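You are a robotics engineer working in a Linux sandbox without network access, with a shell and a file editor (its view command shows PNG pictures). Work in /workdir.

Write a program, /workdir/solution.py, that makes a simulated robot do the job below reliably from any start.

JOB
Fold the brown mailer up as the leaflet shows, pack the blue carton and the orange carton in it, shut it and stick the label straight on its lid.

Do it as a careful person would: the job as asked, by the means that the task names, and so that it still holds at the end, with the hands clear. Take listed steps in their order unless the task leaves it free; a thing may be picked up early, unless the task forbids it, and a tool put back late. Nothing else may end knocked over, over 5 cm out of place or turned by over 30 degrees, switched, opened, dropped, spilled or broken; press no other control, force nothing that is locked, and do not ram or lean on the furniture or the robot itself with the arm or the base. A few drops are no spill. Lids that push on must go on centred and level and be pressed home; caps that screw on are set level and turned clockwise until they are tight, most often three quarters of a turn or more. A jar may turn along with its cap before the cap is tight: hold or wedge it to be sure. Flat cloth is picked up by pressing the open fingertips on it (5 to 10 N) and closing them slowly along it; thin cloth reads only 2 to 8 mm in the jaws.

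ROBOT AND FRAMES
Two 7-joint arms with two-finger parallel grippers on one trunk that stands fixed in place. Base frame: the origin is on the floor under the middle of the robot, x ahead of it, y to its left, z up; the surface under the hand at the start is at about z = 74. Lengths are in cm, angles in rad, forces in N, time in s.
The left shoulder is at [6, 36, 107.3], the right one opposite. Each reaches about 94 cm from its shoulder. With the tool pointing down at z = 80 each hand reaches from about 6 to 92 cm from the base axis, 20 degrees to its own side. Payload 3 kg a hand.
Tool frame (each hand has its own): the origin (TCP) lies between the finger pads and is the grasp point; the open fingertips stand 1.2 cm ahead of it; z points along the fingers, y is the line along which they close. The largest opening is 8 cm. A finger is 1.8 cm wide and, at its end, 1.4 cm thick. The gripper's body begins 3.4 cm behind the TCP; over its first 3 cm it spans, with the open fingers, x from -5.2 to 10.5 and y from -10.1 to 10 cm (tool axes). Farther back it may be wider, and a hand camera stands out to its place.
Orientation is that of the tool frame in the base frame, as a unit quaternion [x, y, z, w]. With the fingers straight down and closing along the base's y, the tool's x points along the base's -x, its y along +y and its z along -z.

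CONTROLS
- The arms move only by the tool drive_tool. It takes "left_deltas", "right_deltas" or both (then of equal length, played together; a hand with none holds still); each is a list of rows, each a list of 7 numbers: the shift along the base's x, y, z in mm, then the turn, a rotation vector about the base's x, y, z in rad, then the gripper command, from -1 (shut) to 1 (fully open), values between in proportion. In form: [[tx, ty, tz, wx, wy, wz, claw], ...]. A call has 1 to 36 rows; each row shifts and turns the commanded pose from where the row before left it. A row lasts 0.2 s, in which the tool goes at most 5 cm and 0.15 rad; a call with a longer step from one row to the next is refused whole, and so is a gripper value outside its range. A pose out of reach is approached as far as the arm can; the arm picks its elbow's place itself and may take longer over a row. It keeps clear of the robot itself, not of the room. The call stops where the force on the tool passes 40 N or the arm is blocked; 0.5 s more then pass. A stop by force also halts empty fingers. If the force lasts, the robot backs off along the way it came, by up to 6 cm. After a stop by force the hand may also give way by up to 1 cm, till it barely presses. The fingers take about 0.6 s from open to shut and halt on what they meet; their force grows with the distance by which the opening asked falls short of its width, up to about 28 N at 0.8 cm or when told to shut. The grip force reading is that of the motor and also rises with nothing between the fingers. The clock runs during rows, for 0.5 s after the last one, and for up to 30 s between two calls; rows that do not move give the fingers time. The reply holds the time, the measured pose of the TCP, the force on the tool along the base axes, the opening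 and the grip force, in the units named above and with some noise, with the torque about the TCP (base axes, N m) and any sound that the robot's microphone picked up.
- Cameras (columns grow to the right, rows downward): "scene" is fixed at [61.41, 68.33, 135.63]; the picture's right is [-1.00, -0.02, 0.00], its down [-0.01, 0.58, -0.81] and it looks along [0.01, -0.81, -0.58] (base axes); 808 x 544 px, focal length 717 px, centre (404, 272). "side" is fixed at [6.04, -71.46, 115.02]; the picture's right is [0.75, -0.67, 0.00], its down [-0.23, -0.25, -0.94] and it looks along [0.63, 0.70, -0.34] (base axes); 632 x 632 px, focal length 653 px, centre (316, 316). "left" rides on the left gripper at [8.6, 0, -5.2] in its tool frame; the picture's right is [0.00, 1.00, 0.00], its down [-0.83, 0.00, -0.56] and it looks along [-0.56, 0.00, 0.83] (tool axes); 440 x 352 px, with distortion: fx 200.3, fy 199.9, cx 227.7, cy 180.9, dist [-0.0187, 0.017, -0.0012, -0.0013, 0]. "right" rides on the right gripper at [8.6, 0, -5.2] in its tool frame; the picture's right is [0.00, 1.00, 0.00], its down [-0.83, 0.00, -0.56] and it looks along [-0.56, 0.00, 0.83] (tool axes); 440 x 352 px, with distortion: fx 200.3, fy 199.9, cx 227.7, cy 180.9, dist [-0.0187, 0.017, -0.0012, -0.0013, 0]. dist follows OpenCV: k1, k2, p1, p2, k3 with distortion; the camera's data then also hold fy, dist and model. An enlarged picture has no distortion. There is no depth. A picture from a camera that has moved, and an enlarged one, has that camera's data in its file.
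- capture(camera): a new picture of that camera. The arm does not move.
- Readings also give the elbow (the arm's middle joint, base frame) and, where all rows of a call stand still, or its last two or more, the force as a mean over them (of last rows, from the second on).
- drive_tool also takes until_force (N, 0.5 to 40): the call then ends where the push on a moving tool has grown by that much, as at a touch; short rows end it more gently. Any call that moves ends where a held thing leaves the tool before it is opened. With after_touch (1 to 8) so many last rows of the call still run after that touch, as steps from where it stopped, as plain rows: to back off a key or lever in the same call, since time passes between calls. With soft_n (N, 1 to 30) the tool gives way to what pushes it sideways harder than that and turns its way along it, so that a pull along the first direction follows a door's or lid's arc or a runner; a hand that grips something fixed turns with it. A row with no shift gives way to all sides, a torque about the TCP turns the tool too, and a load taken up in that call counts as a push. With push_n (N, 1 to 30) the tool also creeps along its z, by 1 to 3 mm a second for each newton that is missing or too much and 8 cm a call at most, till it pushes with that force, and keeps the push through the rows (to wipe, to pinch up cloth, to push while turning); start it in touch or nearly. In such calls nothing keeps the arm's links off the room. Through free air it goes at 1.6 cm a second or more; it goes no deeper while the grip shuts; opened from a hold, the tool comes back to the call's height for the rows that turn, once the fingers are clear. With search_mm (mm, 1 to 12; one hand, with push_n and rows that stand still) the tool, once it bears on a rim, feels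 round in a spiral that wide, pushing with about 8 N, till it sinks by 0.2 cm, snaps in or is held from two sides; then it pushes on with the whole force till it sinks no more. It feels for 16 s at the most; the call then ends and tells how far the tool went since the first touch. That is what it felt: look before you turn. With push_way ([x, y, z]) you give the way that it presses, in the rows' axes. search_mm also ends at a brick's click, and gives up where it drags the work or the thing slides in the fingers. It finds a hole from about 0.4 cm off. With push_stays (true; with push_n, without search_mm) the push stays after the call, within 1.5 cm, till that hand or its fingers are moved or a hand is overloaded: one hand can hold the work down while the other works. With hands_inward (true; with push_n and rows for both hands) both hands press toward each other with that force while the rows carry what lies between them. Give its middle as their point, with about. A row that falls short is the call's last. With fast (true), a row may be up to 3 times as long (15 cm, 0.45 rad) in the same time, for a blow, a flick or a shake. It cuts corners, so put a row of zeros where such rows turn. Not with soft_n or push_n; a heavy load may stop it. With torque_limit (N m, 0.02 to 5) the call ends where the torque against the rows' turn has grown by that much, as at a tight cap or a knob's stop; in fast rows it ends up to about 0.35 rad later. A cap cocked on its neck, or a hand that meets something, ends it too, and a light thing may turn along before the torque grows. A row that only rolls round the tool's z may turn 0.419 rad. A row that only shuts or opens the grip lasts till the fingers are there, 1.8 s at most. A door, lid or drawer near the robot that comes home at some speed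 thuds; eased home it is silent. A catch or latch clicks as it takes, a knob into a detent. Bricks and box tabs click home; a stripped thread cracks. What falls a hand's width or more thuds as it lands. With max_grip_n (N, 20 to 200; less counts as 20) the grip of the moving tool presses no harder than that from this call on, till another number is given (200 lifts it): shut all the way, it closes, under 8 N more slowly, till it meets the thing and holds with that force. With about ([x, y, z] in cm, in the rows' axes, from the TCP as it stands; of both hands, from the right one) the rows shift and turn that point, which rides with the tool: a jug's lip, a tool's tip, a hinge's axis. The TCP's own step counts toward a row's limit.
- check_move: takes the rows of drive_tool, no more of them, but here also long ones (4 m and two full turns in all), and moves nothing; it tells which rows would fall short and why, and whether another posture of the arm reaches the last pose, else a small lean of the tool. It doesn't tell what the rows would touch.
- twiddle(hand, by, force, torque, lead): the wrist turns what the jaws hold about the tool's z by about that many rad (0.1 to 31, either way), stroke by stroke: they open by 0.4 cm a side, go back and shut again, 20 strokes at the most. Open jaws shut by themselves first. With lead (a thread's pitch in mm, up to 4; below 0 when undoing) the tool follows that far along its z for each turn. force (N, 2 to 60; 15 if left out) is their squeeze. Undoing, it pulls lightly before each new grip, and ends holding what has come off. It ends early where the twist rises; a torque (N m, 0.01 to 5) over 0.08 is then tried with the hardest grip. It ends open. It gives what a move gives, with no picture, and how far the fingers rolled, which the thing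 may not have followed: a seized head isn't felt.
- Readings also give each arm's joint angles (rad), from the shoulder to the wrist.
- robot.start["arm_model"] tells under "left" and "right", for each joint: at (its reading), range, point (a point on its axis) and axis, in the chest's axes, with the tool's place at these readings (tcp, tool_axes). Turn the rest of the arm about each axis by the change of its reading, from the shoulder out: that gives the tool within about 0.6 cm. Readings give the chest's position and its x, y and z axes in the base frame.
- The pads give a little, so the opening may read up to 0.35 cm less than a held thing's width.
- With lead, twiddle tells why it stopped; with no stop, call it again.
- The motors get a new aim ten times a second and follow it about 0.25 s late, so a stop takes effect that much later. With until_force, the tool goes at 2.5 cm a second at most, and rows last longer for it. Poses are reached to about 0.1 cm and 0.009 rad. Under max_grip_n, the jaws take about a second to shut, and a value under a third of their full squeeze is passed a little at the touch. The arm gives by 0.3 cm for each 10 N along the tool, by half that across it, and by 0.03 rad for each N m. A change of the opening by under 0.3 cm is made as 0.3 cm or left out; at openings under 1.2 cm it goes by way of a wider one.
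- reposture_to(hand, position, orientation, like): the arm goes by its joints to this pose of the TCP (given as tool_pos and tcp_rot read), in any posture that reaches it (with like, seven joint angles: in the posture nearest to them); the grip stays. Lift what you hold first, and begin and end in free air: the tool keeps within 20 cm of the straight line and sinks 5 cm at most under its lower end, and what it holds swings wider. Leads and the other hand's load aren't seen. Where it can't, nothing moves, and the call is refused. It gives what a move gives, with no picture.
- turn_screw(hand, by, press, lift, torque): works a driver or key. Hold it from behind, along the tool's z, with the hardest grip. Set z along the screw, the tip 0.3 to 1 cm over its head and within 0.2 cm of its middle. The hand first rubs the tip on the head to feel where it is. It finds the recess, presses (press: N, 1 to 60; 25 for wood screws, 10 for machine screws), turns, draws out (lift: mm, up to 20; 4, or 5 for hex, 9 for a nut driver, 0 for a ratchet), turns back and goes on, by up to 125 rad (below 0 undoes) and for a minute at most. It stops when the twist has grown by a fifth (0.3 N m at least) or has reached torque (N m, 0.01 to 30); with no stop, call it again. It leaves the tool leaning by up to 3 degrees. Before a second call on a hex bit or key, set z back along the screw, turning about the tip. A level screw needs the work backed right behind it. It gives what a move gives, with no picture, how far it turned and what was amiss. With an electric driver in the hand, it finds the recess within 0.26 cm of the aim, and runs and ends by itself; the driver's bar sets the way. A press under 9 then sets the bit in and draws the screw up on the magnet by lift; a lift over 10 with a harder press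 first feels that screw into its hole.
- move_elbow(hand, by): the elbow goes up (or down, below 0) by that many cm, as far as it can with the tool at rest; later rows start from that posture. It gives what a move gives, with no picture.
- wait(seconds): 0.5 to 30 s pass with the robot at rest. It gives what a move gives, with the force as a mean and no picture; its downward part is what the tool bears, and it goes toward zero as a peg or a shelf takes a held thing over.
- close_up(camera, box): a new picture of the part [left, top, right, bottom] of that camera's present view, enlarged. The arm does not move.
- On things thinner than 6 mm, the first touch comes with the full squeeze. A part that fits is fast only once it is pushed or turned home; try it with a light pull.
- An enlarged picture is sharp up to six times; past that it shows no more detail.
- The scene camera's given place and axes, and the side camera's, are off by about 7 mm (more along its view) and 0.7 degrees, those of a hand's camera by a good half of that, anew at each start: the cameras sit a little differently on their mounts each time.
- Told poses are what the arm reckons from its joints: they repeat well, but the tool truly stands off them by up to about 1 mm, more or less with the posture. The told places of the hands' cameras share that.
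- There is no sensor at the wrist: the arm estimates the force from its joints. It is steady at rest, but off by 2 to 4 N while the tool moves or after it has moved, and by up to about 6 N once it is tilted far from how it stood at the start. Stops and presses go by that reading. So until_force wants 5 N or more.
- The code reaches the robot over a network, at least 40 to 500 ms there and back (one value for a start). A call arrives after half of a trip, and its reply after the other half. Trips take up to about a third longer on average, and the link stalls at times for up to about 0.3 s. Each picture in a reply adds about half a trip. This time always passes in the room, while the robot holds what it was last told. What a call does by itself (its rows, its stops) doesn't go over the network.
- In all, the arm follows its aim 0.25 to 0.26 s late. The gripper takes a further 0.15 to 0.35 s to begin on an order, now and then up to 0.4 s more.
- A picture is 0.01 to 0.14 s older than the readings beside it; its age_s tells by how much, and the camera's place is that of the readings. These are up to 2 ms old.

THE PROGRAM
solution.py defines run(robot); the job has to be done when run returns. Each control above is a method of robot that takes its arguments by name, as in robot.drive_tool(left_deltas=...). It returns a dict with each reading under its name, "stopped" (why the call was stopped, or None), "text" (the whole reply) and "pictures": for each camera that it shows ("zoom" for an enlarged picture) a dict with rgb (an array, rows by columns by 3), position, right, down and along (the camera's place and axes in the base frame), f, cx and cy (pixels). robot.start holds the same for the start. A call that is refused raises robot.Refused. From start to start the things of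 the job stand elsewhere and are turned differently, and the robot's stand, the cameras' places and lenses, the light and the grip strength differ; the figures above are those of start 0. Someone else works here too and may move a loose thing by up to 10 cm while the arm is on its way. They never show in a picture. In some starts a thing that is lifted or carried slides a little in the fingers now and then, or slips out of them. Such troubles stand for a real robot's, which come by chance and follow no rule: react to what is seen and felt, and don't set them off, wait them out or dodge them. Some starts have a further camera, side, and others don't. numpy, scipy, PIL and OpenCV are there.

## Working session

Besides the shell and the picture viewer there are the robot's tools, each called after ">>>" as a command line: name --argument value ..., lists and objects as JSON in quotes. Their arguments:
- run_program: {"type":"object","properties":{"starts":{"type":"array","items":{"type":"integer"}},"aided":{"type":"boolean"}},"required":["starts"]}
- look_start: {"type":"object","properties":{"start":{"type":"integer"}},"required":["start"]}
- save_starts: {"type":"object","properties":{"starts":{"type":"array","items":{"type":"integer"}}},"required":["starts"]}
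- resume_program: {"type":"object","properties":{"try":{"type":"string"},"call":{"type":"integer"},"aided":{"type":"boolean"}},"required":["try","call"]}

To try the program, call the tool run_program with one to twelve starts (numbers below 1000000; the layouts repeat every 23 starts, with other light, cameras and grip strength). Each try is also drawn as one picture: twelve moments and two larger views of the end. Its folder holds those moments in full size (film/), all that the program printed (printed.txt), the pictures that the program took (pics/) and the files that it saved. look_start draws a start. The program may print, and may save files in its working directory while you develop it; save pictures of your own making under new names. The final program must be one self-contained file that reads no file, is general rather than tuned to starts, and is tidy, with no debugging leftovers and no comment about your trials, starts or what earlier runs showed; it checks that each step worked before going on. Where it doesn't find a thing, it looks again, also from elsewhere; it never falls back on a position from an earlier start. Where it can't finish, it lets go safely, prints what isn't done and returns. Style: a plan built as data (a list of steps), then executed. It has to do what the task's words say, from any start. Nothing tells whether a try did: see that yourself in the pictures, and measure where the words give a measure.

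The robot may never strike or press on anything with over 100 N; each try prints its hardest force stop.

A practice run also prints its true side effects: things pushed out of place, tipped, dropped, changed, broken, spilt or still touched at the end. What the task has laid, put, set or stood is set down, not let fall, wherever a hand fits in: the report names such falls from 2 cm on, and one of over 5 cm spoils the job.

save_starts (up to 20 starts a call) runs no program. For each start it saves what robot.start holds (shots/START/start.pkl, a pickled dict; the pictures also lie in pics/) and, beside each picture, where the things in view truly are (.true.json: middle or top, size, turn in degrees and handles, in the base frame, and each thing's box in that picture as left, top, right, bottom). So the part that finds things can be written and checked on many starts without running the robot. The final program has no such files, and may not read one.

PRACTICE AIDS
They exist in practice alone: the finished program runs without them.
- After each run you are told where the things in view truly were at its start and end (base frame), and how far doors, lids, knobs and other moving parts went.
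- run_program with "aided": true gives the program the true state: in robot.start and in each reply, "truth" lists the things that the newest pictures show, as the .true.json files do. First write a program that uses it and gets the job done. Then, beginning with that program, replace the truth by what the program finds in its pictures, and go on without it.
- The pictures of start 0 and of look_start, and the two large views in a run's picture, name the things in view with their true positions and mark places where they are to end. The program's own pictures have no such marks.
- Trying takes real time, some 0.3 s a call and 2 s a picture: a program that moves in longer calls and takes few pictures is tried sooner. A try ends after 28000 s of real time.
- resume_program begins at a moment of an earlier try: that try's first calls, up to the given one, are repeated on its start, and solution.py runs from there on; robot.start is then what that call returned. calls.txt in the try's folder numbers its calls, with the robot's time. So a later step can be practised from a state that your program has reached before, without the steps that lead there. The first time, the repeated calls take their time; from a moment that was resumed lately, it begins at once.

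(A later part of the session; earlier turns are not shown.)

View /workdir/v/a.png

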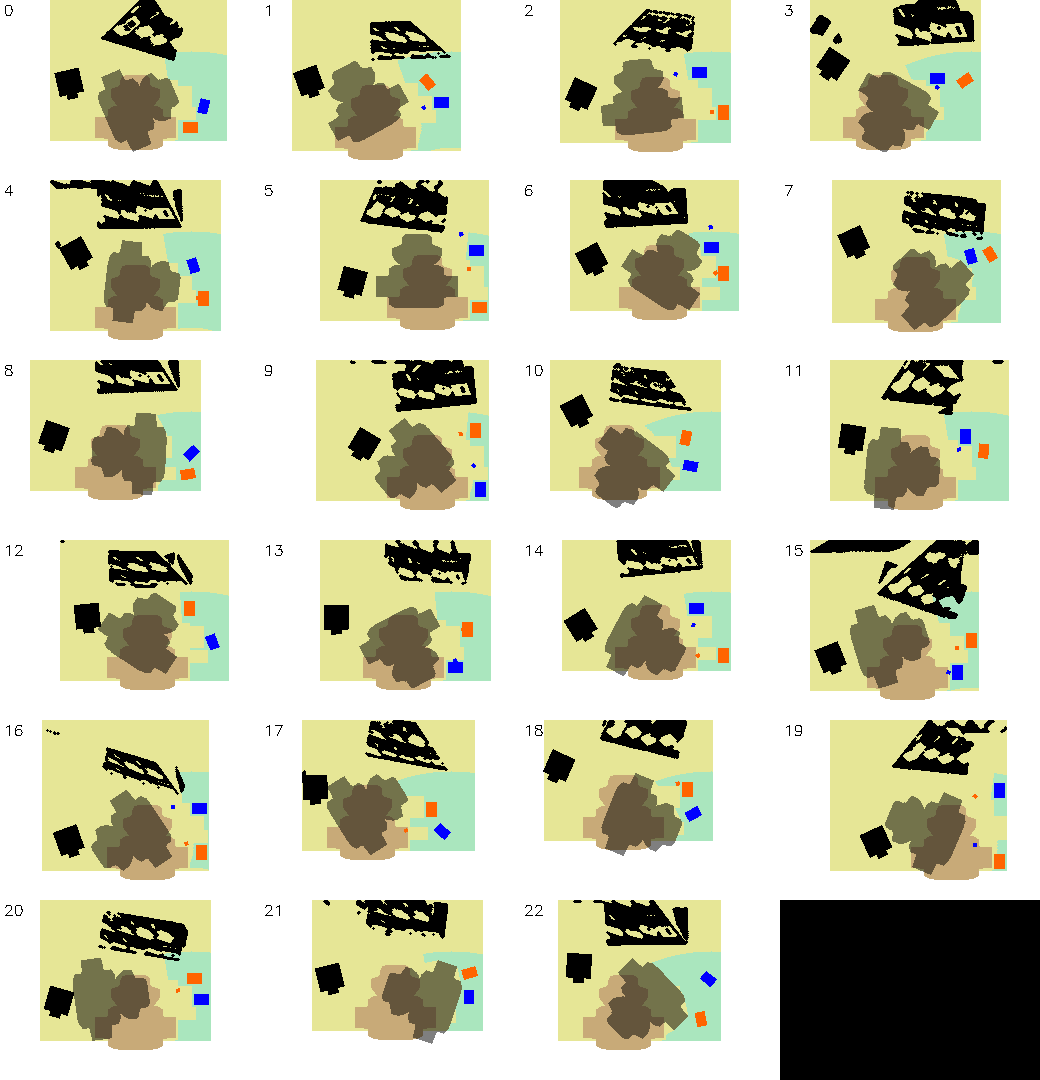

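>>> run_program --starts '[138,143,144,147,153,155,157,151]' --aided true

```text
start 138: the program ran to its end; ended at 607 s after 341 calls; force stops 2, the hardest at 40 N; side effects: none; picture: runs/075_start138/film.png
truly, at the start (base frame, cm): brown mailer middle [59.4, -3.4, 74.1], turned -157.0 degrees; blue carton middle [61.6, -42.1, 75.1], turned 76.0 degrees; brown mailer inside top [59.6, -3.8, 74.3], turned -157.0 degrees; orange carton middle [51.9, -35.4, 75.1], turned 75.0 degrees; label middle [69.2, 24.1, 81.5], turned -77.0 degrees; brown mailer left front ear middle [66.3, 8.1, 74.1], turned to -0.0 degrees (shut 90.0, open 0.0); brown mailer front wall middle [56.3, 4.0, 74.1], turned to 0.0 degrees (shut 90.0, open 0.0); label feeder middle [73.6, 25.2, 77.7], turned -77.0 degrees; brown mailer left outer wall middle [70.0, 1.1, 74.1], turned to -0.0 degrees (shut 90.0, open 0.0); brown mailer left wall top middle [72.8, 2.2, 74.1], turned to 0.0 degrees (shut 90.0, open 0.0); brown mailer right front ear middle [46.3, -0.3, 74.1], turned to -0.0 degrees (shut 90.0, open 0.0); brown mailer left inner wall middle [75.5, 3.3, 74.1], turned to 0.0 degrees (shut 90.0, open 0.0); brown mailer right outer wall middle [48.8, -7.8, 74.1], turned to -0.0 degrees (shut 90.0, open 0.0); brown mailer left back ear middle [72.5, -6.5, 74.1], turned to 0.0 degrees (shut 90.0, open 0.0); brown mailer tuck flap middle [68.5, -25.0, 74.1], turned to -0.0 degrees (shut 90.0, open 0.0); brown mailer right lid wing middle [56.7, -21.9, 74.1], turned to 0.0 degrees (shut 90.0, open 0.0)
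truly, at the end (base frame, cm): brown mailer middle [75.5, -6.8, 74.1], turned -85.0 degrees; blue carton middle [76.6, -2.3, 75.4], turned 95.0 degrees; brown mailer inside top [75.9, -6.7, 74.3], turned -85.0 degrees; orange carton middle [77.4, -9.4, 75.4], turned 96.0 degrees; label middle [69.2, 24.1, 81.5], turned -77.0 degrees; label feeder middle [73.6, 25.2, 77.7], turned -77.0 degrees; brown mailer left lid wing middle [75.0, 1.0, 81.8], turned to 87.1 degrees (shut 90.0, open 0.0); brown mailer left wall top middle [74.7, 1.7, 79.5], turned to 87.6 degrees (shut 90.0, open 0.0); brown mailer right lid wing middle [76.4, -14.5, 81.8], turned to 87.1 degrees (shut 90.0, open 0.0); brown mailer left front ear middle [71.6, 1.4, 76.7], turned to 89.5 degrees (shut 90.0, open 0.0); brown mailer right wall top middle [76.3, -15.3, 79.5], turned to 89.3 degrees (shut 90.0, open 0.0); brown mailer left outer wall middle [74.7, 2.0, 76.8], turned to 89.5 degrees (shut 90.0, open 0.0); brown mailer right front ear middle [73.2, -15.5, 76.7], turned to 89.5 degrees (shut 90.0, open 0.0); brown mailer left inner wall middle [74.7, 1.3, 76.9], turned to 91.7 degrees (shut 90.0, open 0.0); brown mailer tuck flap middle [71.9, -7.1, 88.5], turned to -5.3 degrees (shut 90.0, open 0.0); brown mailer right outer wall middle [76.3, -15.6, 76.8], turned to 89.5 degrees (shut 90.0, open 0.0)
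truly, parts that move: brown mailer left front ear turns from 90 (shut) to 0 (open) degrees: -0 at the start, -31 to 146.7 on the way, 89.5 at the end; brown mailer front wall turns from 90 (shut) to 0 (open) degrees: 0 at the start, -0.2 to 147.7 on the way, 89.5 at the end; brown mailer left outer wall turns from 90 (shut) to 0 (open) degrees: -0 at the start, -0.2 to 90.4 on the way, 89.5 at the end; brown mailer left wall top turns from 90 (shut) to 0 (open) degrees: 0 at the start, -0.4 to 98.8 on the way, 87.6 at the end; brown mailer right front ear turns from 90 (shut) to 0 (open) degrees: -0 at the start, -31 to 149.5 on the way, 89.5 at the end; brown mailer left inner wall turns from 90 (shut) to 0 (open) degrees: 0 at the start, 0 to 99.7 on the way, 91.7 at the end; brown mailer right outer wall turns from 90 (shut) to 0 (open) degrees: -0 at the start, -0.3 to 90 on the way, 89.5 at the end; brown mailer left back ear turns from 90 (shut) to 0 (open) degrees: 0 at the start, -43.8 to 149.1 on the way, 89.5 at the end
GAVE UP fold the tuck flap every try has failed

start 143: the program ran to its end; ended at 709 s after 418 calls; force stops 1, the hardest at 40 N; side effects: none; picture: runs/075_start143/film.png
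truly, at the start (base frame, cm): brown mailer middle [61.5, -18.7, 74.1], turned -90.0 degrees; blue carton middle [87.7, -40.8, 75.1], turned -156.0 degrees; brown mailer inside top [61.9, -18.7, 74.3], turned -90.0 degrees; orange carton middle [70.3, -44.8, 75.1], turned -93.0 degrees; label middle [59.9, 14.6, 81.5], turned -105.0 degrees; label feeder middle [64.3, 13.4, 77.7], turned -105.0 degrees; brown mailer left inner wall middle [61.3, -1.3, 74.1], turned to 0.0 degrees (shut 90.0, open 0.0); brown mailer left front ear middle [53.5, -7.9, 74.1], turned to -0.0 degrees (shut 90.0, open 0.0); brown mailer left wall top middle [61.4, -4.2, 74.1], turned to 0.0 degrees (shut 90.0, open 0.0); brown mailer left outer wall middle [61.4, -7.2, 74.1], turned to -0.0 degrees (shut 90.0, open 0.0); brown mailer right front ear middle [53.6, -29.6, 74.1], turned to -0.0 degrees (shut 90.0, open 0.0); brown mailer left back ear middle [69.3, -7.8, 74.1], turned to 0.0 degrees (shut 90.0, open 0.0); brown mailer front wall middle [53.4, -18.7, 74.1], turned to 0.0 degrees (shut 90.0, open 0.0); brown mailer right inner wall middle [61.6, -36.1, 74.1], turned to 0.0 degrees (shut 90.0, open 0.0); brown mailer right wall top middle [61.6, -33.2, 74.1], turned to 0.0 degrees (shut 90.0, open 0.0); brown mailer right outer wall middle [61.5, -30.2, 74.1], turned to -0.0 degrees (shut 90.0, open 0.0)
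truly, at the end (base frame, cm): brown mailer middle [77.6, -10.0, 74.1], turned -86.0 degrees; blue carton middle [78.8, -5.8, 75.4], turned 93.0 degrees; brown mailer inside top [78.0, -9.9, 74.3], turned -86.0 degrees; orange carton middle [79.2, -12.7, 75.4], turned -86.0 degrees; label middle [59.9, 14.6, 81.5], turned -105.0 degrees; label feeder middle [64.3, 13.4, 77.7], turned -105.0 degrees; brown mailer left lid wing middle [77.3, -2.2, 81.8], turned to 87.1 degrees (shut 90.0, open 0.0); brown mailer right lid wing middle [78.3, -17.7, 81.8], turned to 87.1 degrees (shut 90.0, open 0.0); brown mailer left wall top middle [77.1, -1.5, 79.5], turned to 89.9 degrees (shut 90.0, open 0.0); brown mailer left front ear middle [74.0, -1.7, 76.7], turned to 89.5 degrees (shut 90.0, open 0.0); brown mailer right front ear middle [75.1, -18.7, 76.7], turned to 89.5 degrees (shut 90.0, open 0.0); brown mailer right wall top middle [78.2, -18.5, 79.5], turned to 90.1 degrees (shut 90.0, open 0.0); brown mailer tuck flap middle [74.0, -10.2, 88.4], turned to -6.6 degrees (shut 90.0, open 0.0); brown mailer left outer wall middle [77.0, -1.1, 76.8], turned to 89.5 degrees (shut 90.0, open 0.0); brown mailer left inner wall middle [77.1, -1.8, 76.9], turned to 89.3 degrees (shut 90.0, open 0.0); brown mailer right outer wall middle [78.2, -18.8, 76.8], turned to 89.5 degrees (shut 90.0, open 0.0)
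truly, parts that move: brown mailer left inner wall turns from 90 (shut) to 0 (open) degrees: 0 at the start, 0 to 99.5 on the way, 89.3 at the end; brown mailer left front ear turns from 90 (shut) to 0 (open) degrees: -0 at the start, -59.6 to 143.7 on the way, 89.5 at the end; brown mailer left wall top turns from 90 (shut) to 0 (open) degrees: 0 at the start, -0.4 to 98.3 on the way, 89.9 at the end; brown mailer left outer wall turns from 90 (shut) to 0 (open) degrees: -0 at the start, -0.1 to 89.8 on the way, 89.5 at the end; brown mailer right front ear turns from 90 (shut) to 0 (open) degrees: -0 at the start, -59.6 to 145.6 on the way, 89.5 at the end; brown mailer left back ear turns from 90 (shut) to 0 (open) degrees: 0 at the start, -41.7 to 149.5 on the way, 89.5 at the end; brown mailer front wall turns from 90 (shut) to 0 (open) degrees: 0 at the start, -0.1 to 155.6 on the way, 89.5 at the end; brown mailer right inner wall turns from 90 (shut) to 0 (open) degrees: 0 at the start, 0 to 99.5 on the way, 89.1 at the end
GAVE UP fold the tuck flap every try has failed

start 144: the program ran to its end; ended at 639 s after 358 calls; force stops 2, the hardest at 50 N; side effects: none; picture: runs/075_start144/film.png
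truly, at the start (base frame, cm): brown mailer middle [64.8, -10.6, 74.1], turned -123.0 degrees; blue carton middle [91.1, -35.6, 75.1], turned 12.0 degrees; brown mailer inside top [65.2, -10.8, 74.3], turned -123.0 degrees; orange carton middle [68.2, -38.1, 75.1], turned 36.0 degrees; label middle [71.3, 21.8, 81.5], turned -62.0 degrees; brown mailer right inner wall middle [55.4, -25.2, 74.1], turned to 0.0 degrees (shut 90.0, open 0.0); brown mailer right wall top middle [57.0, -22.8, 74.1], turned to 0.0 degrees (shut 90.0, open 0.0); brown mailer right outer wall middle [58.6, -20.3, 74.1], turned to -0.0 degrees (shut 90.0, open 0.0); brown mailer right front ear middle [52.3, -15.4, 74.1], turned to -0.0 degrees (shut 90.0, open 0.0); brown mailer right back ear middle [65.6, -24.0, 74.1], turned to 0.0 degrees (shut 90.0, open 0.0); label feeder middle [75.3, 24.0, 77.7], turned -62.0 degrees; brown mailer left front ear middle [64.1, 2.8, 74.1], turned to -0.0 degrees (shut 90.0, open 0.0); brown mailer left inner wall middle [74.3, 4.0, 74.1], turned to 0.0 degrees (shut 90.0, open 0.0); brown mailer right lid wing middle [73.1, -27.4, 74.1], turned to 0.0 degrees (shut 90.0, open 0.0); brown mailer left wall top middle [72.7, 1.6, 74.1], turned to 0.0 degrees (shut 90.0, open 0.0); brown mailer left outer wall middle [71.1, -0.9, 74.1], turned to -0.0 degrees (shut 90.0, open 0.0)
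truly, at the end (base frame, cm): brown mailer middle [66.7, -7.8, 74.1], turned -88.0 degrees; blue carton middle [68.5, -3.6, 75.4], turned -88.0 degrees; brown mailer inside top [67.1, -7.8, 74.3], turned -88.0 degrees; orange carton middle [68.7, -10.2, 75.4], turned 92.0 degrees; label middle [71.3, 21.8, 81.5], turned -62.0 degrees; brown mailer left lid wing middle [67.3, 0.1, 82.8], turned to 84.8 degrees (shut 90.0, open 0.0); brown mailer right lid wing middle [67.8, -15.7, 82.8], turned to 84.1 degrees (shut 90.0, open 0.0); brown mailer left wall top middle [66.5, 0.7, 79.5], turned to 84.0 degrees (shut 90.0, open 0.0); brown mailer right wall top middle [67.0, -16.3, 79.5], turned to 89.6 degrees (shut 90.0, open 0.0); label feeder middle [75.3, 24.0, 77.7], turned -62.0 degrees; brown mailer left outer wall middle [66.5, 1.1, 76.8], turned to 89.5 degrees (shut 90.0, open 0.0); brown mailer left front ear middle [63.4, 0.6, 76.7], turned to 89.5 degrees (shut 90.0, open 0.0); brown mailer right front ear middle [63.9, -16.4, 76.7], turned to 89.5 degrees (shut 90.0, open 0.0); brown mailer right outer wall middle [67.0, -16.7, 76.8], turned to 89.5 degrees (shut 90.0, open 0.0); brown mailer left inner wall middle [66.5, 0.3, 76.9], turned to 95.2 degrees (shut 90.0, open 0.0); brown mailer right inner wall middle [67.0, -15.9, 76.9], turned to 89.6 degrees (shut 90.0, open 0.0)
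truly, parts that move: brown mailer right inner wall turns from 90 (shut) to 0 (open) degrees: 0 at the start, 0 to 96.7 on the way, 89.6 at the end; brown mailer right wall top turns from 90 (shut) to 0 (open) degrees: 0 at the start, -0.4 to 99.2 on the way, 89.6 at the end; brown mailer right outer wall turns from 90 (shut) to 0 (open) degrees: -0 at the start, -0 to 90.3 on the way, 89.5 at the end; brown mailer right front ear turns from 90 (shut) to 0 (open) degrees: -0 at the start, -31 to 150.2 on the way, 89.5 at the end; brown mailer right back ear turns from 90 (shut) to 0 (open) degrees: 0 at the start, -39 to 149.7 on the way, 89.5 at the end; brown mailer left front ear turns from 90 (shut) to 0 (open) degrees: -0 at the start, -31 to 147.7 on the way, 89.5 at the end; brown mailer left inner wall turns from 90 (shut) to 0 (open) degrees: 0 at the start, 0 to 99.7 on the way, 95.2 at the end; brown mailer right lid wing turns from 90 (shut) to 0 (open) degrees: 0 at the start, -10.5 to 150.6 on the way, 84.1 at the end
GAVE UP fold the tuck flap every try has failed

start 147: the program ran to its end; ended at 728 s after 409 calls; force stops 2, the hardest at 40 N; side effects: none; picture: runs/075_start147/film.png
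truly, at the start (base frame, cm): brown mailer middle [67.0, -21.6, 74.1], turned 40.0 degrees; blue carton middle [61.9, -47.2, 75.1], turned -39.0 degrees; brown mailer inside top [66.7, -21.3, 74.3], turned 40.0 degrees; orange carton middle [77.8, -40.6, 75.1], turned 12.0 degrees; label middle [69.1, 9.8, 81.5], turned -121.0 degrees; brown mailer tuck flap middle [52.0, -3.5, 74.1], turned to -0.0 degrees (shut 90.0, open 0.0); brown mailer right lid wing middle [64.1, -3.1, 74.1], turned to 0.0 degrees (shut 90.0, open 0.0); label feeder middle [73.0, 7.5, 77.7], turned -121.0 degrees; brown mailer lid middle [56.8, -9.3, 74.1], turned to -0.0 degrees (shut 90.0, open 0.0); brown mailer left inner wall middle [53.6, -32.7, 74.1], turned to 0.0 degrees (shut 90.0, open 0.0); brown mailer left wall top middle [55.8, -30.9, 74.1], turned to 0.0 degrees (shut 90.0, open 0.0); brown mailer left lid wing middle [49.3, -15.4, 74.1], turned to 0.0 degrees (shut 90.0, open 0.0); brown mailer right back ear middle [70.3, -8.6, 74.1], turned to 0.0 degrees (shut 90.0, open 0.0); brown mailer back wall middle [61.8, -15.4, 74.1], turned to -0.0 degrees (shut 90.0, open 0.0); brown mailer left outer wall middle [58.1, -29.0, 74.1], turned to -0.0 degrees (shut 90.0, open 0.0); brown mailer left front ear middle [63.7, -34.6, 74.1], turned to -0.0 degrees (shut 90.0, open 0.0)
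truly, at the end (base frame, cm): brown mailer middle [75.8, -9.8, 74.1], turned -87.0 degrees; blue carton middle [76.5, -5.6, 75.4], turned -87.0 degrees; brown mailer inside top [76.2, -9.8, 74.3], turned -87.0 degrees; orange carton middle [77.2, -12.4, 75.4], turned 94.0 degrees; label middle [69.1, 9.8, 81.5], turned -121.0 degrees; label feeder middle [73.0, 7.5, 77.7], turned -121.0 degrees; brown mailer left lid wing middle [75.6, -2.0, 81.7], turned to 87.2 degrees (shut 90.0, open 0.0); brown mailer left wall top middle [75.4, -1.3, 79.5], turned to 88.0 degrees (shut 90.0, open 0.0); brown mailer right lid wing middle [76.4, -17.6, 81.7], turned to 87.2 degrees (shut 90.0, open 0.0); brown mailer left front ear middle [72.3, -1.5, 76.7], turned to 89.5 degrees (shut 90.0, open 0.0); brown mailer right wall top middle [76.2, -18.3, 79.5], turned to 89.6 degrees (shut 90.0, open 0.0); brown mailer right front ear middle [73.2, -18.5, 76.7], turned to 89.5 degrees (shut 90.0, open 0.0); brown mailer left outer wall middle [75.4, -1.0, 76.8], turned to 89.5 degrees (shut 90.0, open 0.0); brown mailer tuck flap middle [72.1, -10.0, 88.4], turned to -6.7 degrees (shut 90.0, open 0.0); brown mailer left inner wall middle [75.4, -1.7, 76.9], turned to 91.2 degrees (shut 90.0, open 0.0); brown mailer right outer wall middle [76.2, -18.7, 76.8], turned to 89.5 degrees (shut 90.0, open 0.0)
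truly, parts that move: brown mailer tuck flap turns from 90 (shut) to 0 (open) degrees: -0 at the start, -29.6 to 27 on the way, -6.7 at the end; brown mailer right lid wing turns from 90 (shut) to 0 (open) degrees: 0 at the start, -10.2 to 152.5 on the way, 87.2 at the end; brown mailer lid turns from 90 (shut) to 0 (open) degrees: -0 at the start, -19.6 to 82.2 on the way, 46.5 at the end; brown mailer left inner wall turns from 90 (shut) to 0 (open) degrees: 0 at the start, 0 to 98.8 on the way, 91.2 at the end; brown mailer left wall top turns from 90 (shut) to 0 (open) degrees: 0 at the start, -0.5 to 98.1 on the way, 88 at the end; brown mailer left lid wing turns from 90 (shut) to 0 (open) degrees: 0 at the start, -1.2 to 152.3 on the way, 87.2 at the end; brown mailer right back ear turns from 90 (shut) to 0 (open) degrees: 0 at the start, -46.5 to 143.7 on the way, 89.5 at the end; brown mailer back wall turns from 90 (shut) to 0 (open) degrees: -0 at the start, -0 to 153.8 on the way, 90.1 at the end
GAVE UP fold the tuck flap every try has failed

start 153: the program ran to its end; ended at 351 s after 219 calls; force stops 2, the hardest at 40 N; side effects: none; picture: runs/075_start153/film.png
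truly, at the start (base frame, cm): brown mailer middle [61.4, 11.5, 74.1], turned -163.0 degrees; blue carton middle [48.6, -24.5, 75.1], turned 69.0 degrees; brown mailer inside top [61.5, 11.1, 74.3], turned -163.0 degrees; orange carton middle [60.5, -28.7, 75.1], turned 91.0 degrees; label middle [51.9, 32.8, 81.5], turned -68.0 degrees; brown mailer right front ear middle [48.7, 15.8, 74.1], turned to -0.0 degrees (shut 90.0, open 0.0); brown mailer right lid wing middle [57.0, -6.7, 74.1], turned to 0.0 degrees (shut 90.0, open 0.0); label feeder middle [56.1, 34.5, 77.7], turned -68.0 degrees; brown mailer front wall middle [59.0, 19.1, 74.1], turned to 0.0 degrees (shut 90.0, open 0.0); brown mailer tuck flap middle [68.4, -10.9, 74.1], turned to -0.0 degrees (shut 90.0, open 0.0); brown mailer right outer wall middle [50.5, 8.0, 74.1], turned to -0.0 degrees (shut 90.0, open 0.0); brown mailer lid middle [66.2, -3.8, 74.1], turned to -0.0 degrees (shut 90.0, open 0.0); brown mailer right wall top middle [47.6, 7.1, 74.1], turned to 0.0 degrees (shut 90.0, open 0.0); brown mailer right back ear middle [53.4, 0.7, 74.1], turned to 0.0 degrees (shut 90.0, open 0.0); brown mailer right inner wall middle [44.8, 6.3, 74.1], turned to 0.0 degrees (shut 90.0, open 0.0); brown mailer left front ear middle [69.4, 22.3, 74.1], turned to -0.0 degrees (shut 90.0, open 0.0)
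truly, at the end (base frame, cm): brown mailer middle [36.7, 1.8, 74.1], turned -119.0 degrees; blue carton middle [44.5, -34.8, 75.1], turned -180.0 degrees; brown mailer inside top [37.0, 1.6, 74.3], turned -119.0 degrees; orange carton middle [64.6, -35.9, 75.1], turned 92.0 degrees; label middle [51.9, 32.8, 81.5], turned -68.0 degrees; label feeder middle [56.1, 34.5, 77.7], turned -68.0 degrees; brown mailer tuck flap middle [54.5, -8.1, 84.2], turned to 0.0 degrees (shut 90.0, open 0.0); brown mailer left lid wing middle [53.7, 3.3, 80.3], turned to 9.0 degrees (shut 90.0, open 0.0); brown mailer right lid wing middle [44.4, -13.5, 80.2], turned to 6.6 degrees (shut 90.0, open 0.0); brown mailer left inner wall middle [45.2, 17.0, 74.9], turned to 1.2 degrees (shut 90.0, open 0.0); brown mailer left back ear middle [48.4, 7.7, 75.7], turned to 5.9 degrees (shut 90.0, open 0.0); brown mailer lid middle [49.1, -5.1, 80.0], turned to 0.6 degrees (shut 90.0, open 0.0); brown mailer left wall top middle [43.7, 14.4, 74.6], turned to 1.3 degrees (shut 90.0, open 0.0); brown mailer left outer wall middle [42.3, 11.8, 74.3], turned to 4.2 degrees (shut 90.0, open 0.0); leaflet middle [89.5, -10.9, 87.3], turned -109.0 degrees; brown mailer left front ear middle [36.2, 14.4, 76.4], turned to -12.8 degrees (shut 90.0, open 0.0)
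truly, parts that move: brown mailer right front ear turns from 90 (shut) to 0 (open) degrees: -0 at the start, -33 to -0 on the way, -10.5 at the end; brown mailer right lid wing turns from 90 (shut) to 0 (open) degrees: 0 at the start, 0 to 19.3 on the way, 6.6 at the end; brown mailer front wall turns from 90 (shut) to 0 (open) degrees: 0 at the start, -0.1 to 148.1 on the way, 74 at the end; brown mailer tuck flap turns from 90 (shut) to 0 (open) degrees: -0 at the start, -0 to -0 on the way, 0 at the end; brown mailer right outer wall turns from 90 (shut) to 0 (open) degrees: -0 at the start, -0.6 to 0.9 on the way, -0.5 at the end; brown mailer lid turns from 90 (shut) to 0 (open) degrees: -0 at the start, -0 to 8 on the way, 0.6 at the end; brown mailer right wall top turns from 90 (shut) to 0 (open) degrees: 0 at the start, -0.6 to 1.2 on the way, 0.8 at the end; brown mailer right back ear turns from 90 (shut) to 0 (open) degrees: 0 at the start, -10.4 to 1.3 on the way, -1.1 at the end
GAVE UP fold the back wall up every try has failed

start 155: the program ran to its end; ended at 147 s after 120 calls; force stops 0; side effects: none; picture: runs/075_start155/film.png
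truly, at the start (base frame, cm): brown mailer middle [66.9, 11.1, 74.1], turned -148.0 degrees; blue carton middle [59.0, -31.4, 75.1], turned -41.0 degrees; brown mailer inside top [67.2, 10.8, 74.3], turned -148.0 degrees; orange carton middle [59.4, -13.3, 75.1], turned 109.0 degrees; label middle [76.4, 32.0, 81.5], turned -88.0 degrees; brown mailer front wall middle [62.7, 17.9, 74.1], turned to 0.0 degrees (shut 90.0, open 0.0); brown mailer right front ear middle [53.6, 12.1, 74.1], turned to -0.0 degrees (shut 90.0, open 0.0); brown mailer right inner wall middle [52.1, 1.9, 74.1], turned to 0.0 degrees (shut 90.0, open 0.0); brown mailer right back ear middle [61.9, -1.3, 74.1], turned to 0.0 degrees (shut 90.0, open 0.0); brown mailer left front ear middle [72.0, 23.5, 74.1], turned to -0.0 degrees (shut 90.0, open 0.0); brown mailer right lid wing middle [67.2, -7.6, 74.1], turned to 0.0 degrees (shut 90.0, open 0.0); brown mailer right wall top middle [54.6, 3.5, 74.1], turned to 0.0 degrees (shut 90.0, open 0.0); brown mailer right outer wall middle [57.2, 5.1, 74.1], turned to -0.0 degrees (shut 90.0, open 0.0); label feeder middle [81.0, 32.2, 77.7], turned -88.0 degrees; brown mailer left outer wall middle [76.7, 17.2, 74.1], turned to -0.0 degrees (shut 90.0, open 0.0); brown mailer left wall top middle [79.3, 18.7, 74.1], turned to 0.0 degrees (shut 90.0, open 0.0)
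truly, at the end (base frame, cm): brown mailer middle [56.7, 6.0, 74.2], turned -93.0 degrees; blue carton middle [59.0, -31.4, 75.1], turned -41.0 degrees; brown mailer inside top [57.1, 6.0, 74.3], turned -93.0 degrees; orange carton middle [70.1, -26.0, 75.1], turned 90.0 degrees; label middle [76.4, 32.0, 81.5], turned -88.0 degrees; brown mailer left inner wall middle [57.6, 23.4, 74.2], turned to 0.0 degrees (shut 90.0, open 0.0); brown mailer right inner wall middle [55.8, -11.4, 74.2], turned to 0.0 degrees (shut 90.0, open 0.0); brown mailer left wall top middle [57.4, 20.4, 74.2], turned to 0.0 degrees (shut 90.0, open 0.0); brown mailer right wall top middle [56.0, -8.5, 74.2], turned to 0.1 degrees (shut 90.0, open 0.0); brown mailer right back ear middle [64.1, -5.3, 74.2], turned to 0.0 degrees (shut 90.0, open 0.0); brown mailer left back ear middle [65.2, 16.4, 74.2], turned to 1.1 degrees (shut 90.0, open 0.0); brown mailer left outer wall middle [57.3, 17.5, 74.2], turned to 0.0 degrees (shut 90.0, open 0.0); brown mailer right outer wall middle [56.1, -5.5, 74.2], turned to -0.0 degrees (shut 90.0, open 0.0); label feeder middle [81.0, 32.2, 77.7], turned -88.0 degrees; brown mailer right lid wing middle [72.3, -4.4, 74.2], turned to 0.0 degrees (shut 90.0, open 0.0); brown mailer left lid wing middle [73.2, 14.8, 74.2], turned to 0.1 degrees (shut 90.0, open 0.0)
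truly, parts that move: brown mailer front wall turns from 90 (shut) to 0 (open) degrees: 0 at the start, -0.2 to 0 on the way, -0.2 at the end; brown mailer right front ear turns from 90 (shut) to 0 (open) degrees: -0 at the start, -0 to 0.1 on the way, 0.1 at the end; brown mailer right inner wall turns from 90 (shut) to 0 (open) degrees: 0 at the start, 0 to 0 on the way, 0 at the end; brown mailer right back ear turns from 90 (shut) to 0 (open) degrees: 0 at the start, 0 to 0 on the way, 0 at the end; brown mailer left front ear turns from 90 (shut) to 0 (open) degrees: -0 at the start, -0 to 0.5 on the way, 0.1 at the end; brown mailer right lid wing turns from 90 (shut) to 0 (open) degrees: 0 at the start, 0 to 0.1 on the way, 0 at the end; brown mailer right wall top turns from 90 (shut) to 0 (open) degrees: 0 at the start, 0 to 0.1 on the way, 0.1 at the end; brown mailer right outer wall turns from 90 (shut) to 0 (open) degrees: -0 at the start, -0 to -0 on the way, -0 at the end
GAVE UP slide the mailer to the table's edge every try has failed

start 157: the program ran to its end; ended at 243 s after 138 calls; force stops 2, the hardest at 40 N; side effects: pk blue pack on the floor; pk orange pack was dropped, not set down; pk blue pack was dropped, not set down; picture: runs/075_start157/film.png
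truly, at the start (base frame, cm): brown mailer middle [58.1, -18.9, 74.1], turned -23.0 degrees; blue carton middle [52.2, -37.7, 75.1], turned 80.0 degrees; brown mailer inside top [58.2, -18.5, 74.3], turned -23.0 degrees; orange carton middle [76.6, -37.8, 75.1], turned 46.0 degrees; label middle [49.9, 9.9, 81.5], turned -65.0 degrees; label feeder middle [54.0, 11.8, 77.7], turned -65.0 degrees; brown mailer lid middle [64.2, -4.2, 74.1], turned to -0.0 degrees (shut 90.0, open 0.0); brown mailer left lid wing middle [55.4, -0.4, 74.1], turned to 0.0 degrees (shut 90.0, open 0.0); brown mailer front wall middle [55.0, -26.3, 74.1], turned to 0.0 degrees (shut 90.0, open 0.0); brown mailer tuck flap middle [67.1, 2.8, 74.1], turned to -0.0 degrees (shut 90.0, open 0.0); brown mailer back wall middle [61.2, -11.4, 74.1], turned to -0.0 degrees (shut 90.0, open 0.0); brown mailer left back ear middle [51.1, -7.4, 74.1], turned to 0.0 degrees (shut 90.0, open 0.0); brown mailer right front ear middle [65.0, -30.4, 74.1], turned to -0.0 degrees (shut 90.0, open 0.0); brown mailer left front ear middle [45.0, -22.0, 74.1], turned to -0.0 degrees (shut 90.0, open 0.0); brown mailer right lid wing middle [73.1, -7.8, 74.1], turned to 0.0 degrees (shut 90.0, open 0.0); brown mailer right back ear middle [71.1, -15.8, 74.1], turned to 0.0 degrees (shut 90.0, open 0.0)
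truly, at the end (base frame, cm): brown mailer middle [46.8, -28.0, 74.2], turned -88.0 degrees; blue carton middle [25.0, -69.9, 1.1], turned 180.0 degrees; brown mailer inside top [47.2, -28.0, 74.3], turned -88.0 degrees; orange carton middle [24.9, -70.0, 3.3], turned 0.0 degrees; label middle [49.9, 9.9, 81.5], turned -65.0 degrees; label feeder middle [54.0, 11.8, 77.7], turned -65.0 degrees; brown mailer right lid wing middle [63.2, -37.0, 74.2], turned to 0.2 degrees (shut 90.0, open 0.0); brown mailer right back ear middle [55.1, -38.5, 74.2], turned to 0.2 degrees (shut 90.0, open 0.0); brown mailer left lid wing middle [62.4, -17.7, 74.2], turned to 0.1 degrees (shut 90.0, open 0.0); brake ring middle [75.5, -60.7, 74.5], turned -90.0 degrees; brown mailer right inner wall middle [47.4, -45.4, 74.2], turned to 0.0 degrees (shut 90.0, open 0.0); brown mailer left back ear middle [54.2, -16.8, 74.2], turned to 0.0 degrees (shut 90.0, open 0.0); brown mailer right wall top middle [47.3, -42.5, 74.2], turned to 0.0 degrees (shut 90.0, open 0.0); brown mailer left inner wall middle [46.1, -10.6, 74.2], turned to -0.0 degrees (shut 90.0, open 0.0); brown mailer right outer wall middle [47.2, -39.5, 74.2], turned to 0.1 degrees (shut 90.0, open 0.0); brown mailer left wall top middle [46.2, -13.5, 74.2], turned to 0.1 degrees (shut 90.0, open 0.0)
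truly, parts that move: brown mailer lid turns from 90 (shut) to 0 (open) degrees: -0 at the start, -0 to -0 on the way, 0 at the end; brown mailer left lid wing turns from 90 (shut) to 0 (open) degrees: 0 at the start, 0 to 0.1 on the way, 0.1 at the end; brown mailer front wall turns from 90 (shut) to 0 (open) degrees: 0 at the start, -0.1 to 0 on the way, -0.1 at the end; brown mailer tuck flap turns from 90 (shut) to 0 (open) degrees: -0 at the start, -0 to -0 on the way, 0 at the end; brown mailer back wall turns from 90 (shut) to 0 (open) degrees: -0 at the start, -0 to -0 on the way, 0 at the end; brown mailer left back ear turns from 90 (shut) to 0 (open) degrees: 0 at the start, 0 to 0.2 on the way, 0 at the end; brown mailer right front ear turns from 90 (shut) to 0 (open) degrees: -0 at the start, -0 to 0.1 on the way, 0.1 at the end; brown mailer left front ear turns from 90 (shut) to 0 (open) degrees: -0 at the start, -0 to -0 on the way, 0 at the end
GAVE UP fold the front wall up every try has failed

start 151: the program ran to its end; ended at 672 s after 386 calls; force stops 2, the hardest at 42 N; side effects: none; picture: runs/075_start151/film.png
truly, at the start (base frame, cm): brown mailer middle [66.5, -10.1, 74.1], turned 118.0 degrees; blue carton middle [54.3, -37.9, 75.1], turned -154.0 degrees; brown mailer inside top [66.2, -10.3, 74.3], turned 118.0 degrees; orange carton middle [70.1, -41.9, 75.1], turned 57.0 degrees; label middle [71.5, 21.4, 81.5], turned -89.0 degrees; brown mailer tuck flap middle [45.9, -21.3, 74.1], turned to -0.0 degrees (shut 90.0, open 0.0); brown mailer left lid wing middle [57.0, -26.2, 74.1], turned to 0.0 degrees (shut 90.0, open 0.0); brown mailer lid middle [52.5, -17.7, 74.1], turned to -0.0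 degrees (shut 90.0, open 0.0); brown mailer left back ear middle [64.7, -23.4, 74.1], turned to 0.0 degrees (shut 90.0, open 0.0); brown mailer back wall middle [59.4, -13.9, 74.1], turned to -0.0 degrees (shut 90.0, open 0.0); brown mailer right lid wing middle [47.8, -9.3, 74.1], turned to 0.0 degrees (shut 90.0, open 0.0); brown mailer right back ear middle [54.4, -4.3, 74.1], turned to 0.0 degrees (shut 90.0, open 0.0); brown mailer right inner wall middle [58.2, 5.2, 74.1], turned to 0.0 degrees (shut 90.0, open 0.0); brown mailer right wall top middle [59.6, 2.7, 74.1], turned to 0.0 degrees (shut 90.0, open 0.0); brown mailer left outer wall middle [72.0, -20.2, 74.1], turned to -0.0 degrees (shut 90.0, open 0.0); brown mailer left wall top middle [73.4, -22.8, 74.1], turned to 0.0 degrees (shut 90.0, open 0.0)
truly, at the end (base frame, cm): brown mailer middle [72.2, -12.1, 74.1], turned -86.0 degrees; blue carton middle [73.6, -8.1, 75.4], turned 94.0 degrees; brown mailer inside top [72.6, -12.0, 74.3], turned -86.0 degrees; orange carton middle [74.1, -14.5, 75.4], turned 94.0 degrees; label middle [71.5, 21.4, 81.5], turned -89.0 degrees; brown mailer left lid wing middle [72.7, -4.1, 83.0], turned to 83.1 degrees (shut 90.0, open 0.0); brown mailer right lid wing middle [73.7, -19.9, 83.0], turned to 82.4 degrees (shut 90.0, open 0.0); label feeder middle [76.0, 21.5, 77.7], turned -89.0 degrees; brown mailer left wall top middle [71.6, -3.5, 79.5], turned to 84.7 degrees (shut 90.0, open 0.0); brown mailer right wall top middle [72.7, -20.6, 79.5], turned to 87.1 degrees (shut 90.0, open 0.0); brown mailer left outer wall middle [71.6, -3.2, 76.8], turned to 89.5 degrees (shut 90.0, open 0.0); brown mailer right outer wall middle [72.7, -20.9, 76.8],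 turned to 89.5 degrees (shut 90.0, open 0.0); brown mailer left inner wall middle [71.7, -3.9, 76.9], turned to 94.5 degrees (shut 90.0, open 0.0); brown mailer right inner wall middle [72.7, -20.2, 76.9], turned to 92.1 degrees (shut 90.0, open 0.0); brown mailer tuck flap middle [70.9, -12.1, 90.3], turned to 1.0 degrees (shut 90.0, open 0.0); brown mailer lid middle [74.9, -11.9, 83.9], turned to 31.5 degrees (shut 90.0, open 0.0)
truly, parts that move: brown mailer tuck flap turns from 90 (shut) to 0 (open) degrees: -0 at the start, -3.1 to 28.7 on the way, 1 at the end; brown mailer left lid wing turns from 90 (shut) to 0 (open) degrees: 0 at the start, 0 to 150.6 on the way, 83.1 at the end; brown mailer lid turns from 90 (shut) to 0 (open) degrees: -0 at the start, -19 to 59.9 on the way, 31.5 at the end; brown mailer left back ear turns from 90 (shut) to 0 (open) degrees: 0 at the start, -35.3 to 144.7 on the way, 89.5 at the end; brown mailer back wall turns from 90 (shut) to 0 (open) degrees: -0 at the start, -0 to 150.6 on the way, 89.8 at the end; brown mailer right lid wing turns from 90 (shut) to 0 (open) degrees: 0 at the start, -10.5 to 152.3 on the way, 82.4 at the end; brown mailer right back ear turns from 90 (shut) to 0 (open) degrees: 0 at the start, -35.3 to 146.4 on the way, 89.5 at the end; brown mailer right inner wall turns from 90 (shut) to 0 (open) degrees: 0 at the start, 0 to 99.9 on the way, 92.1 at the end
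GAVE UP fold the tuck flap every try has failed
```

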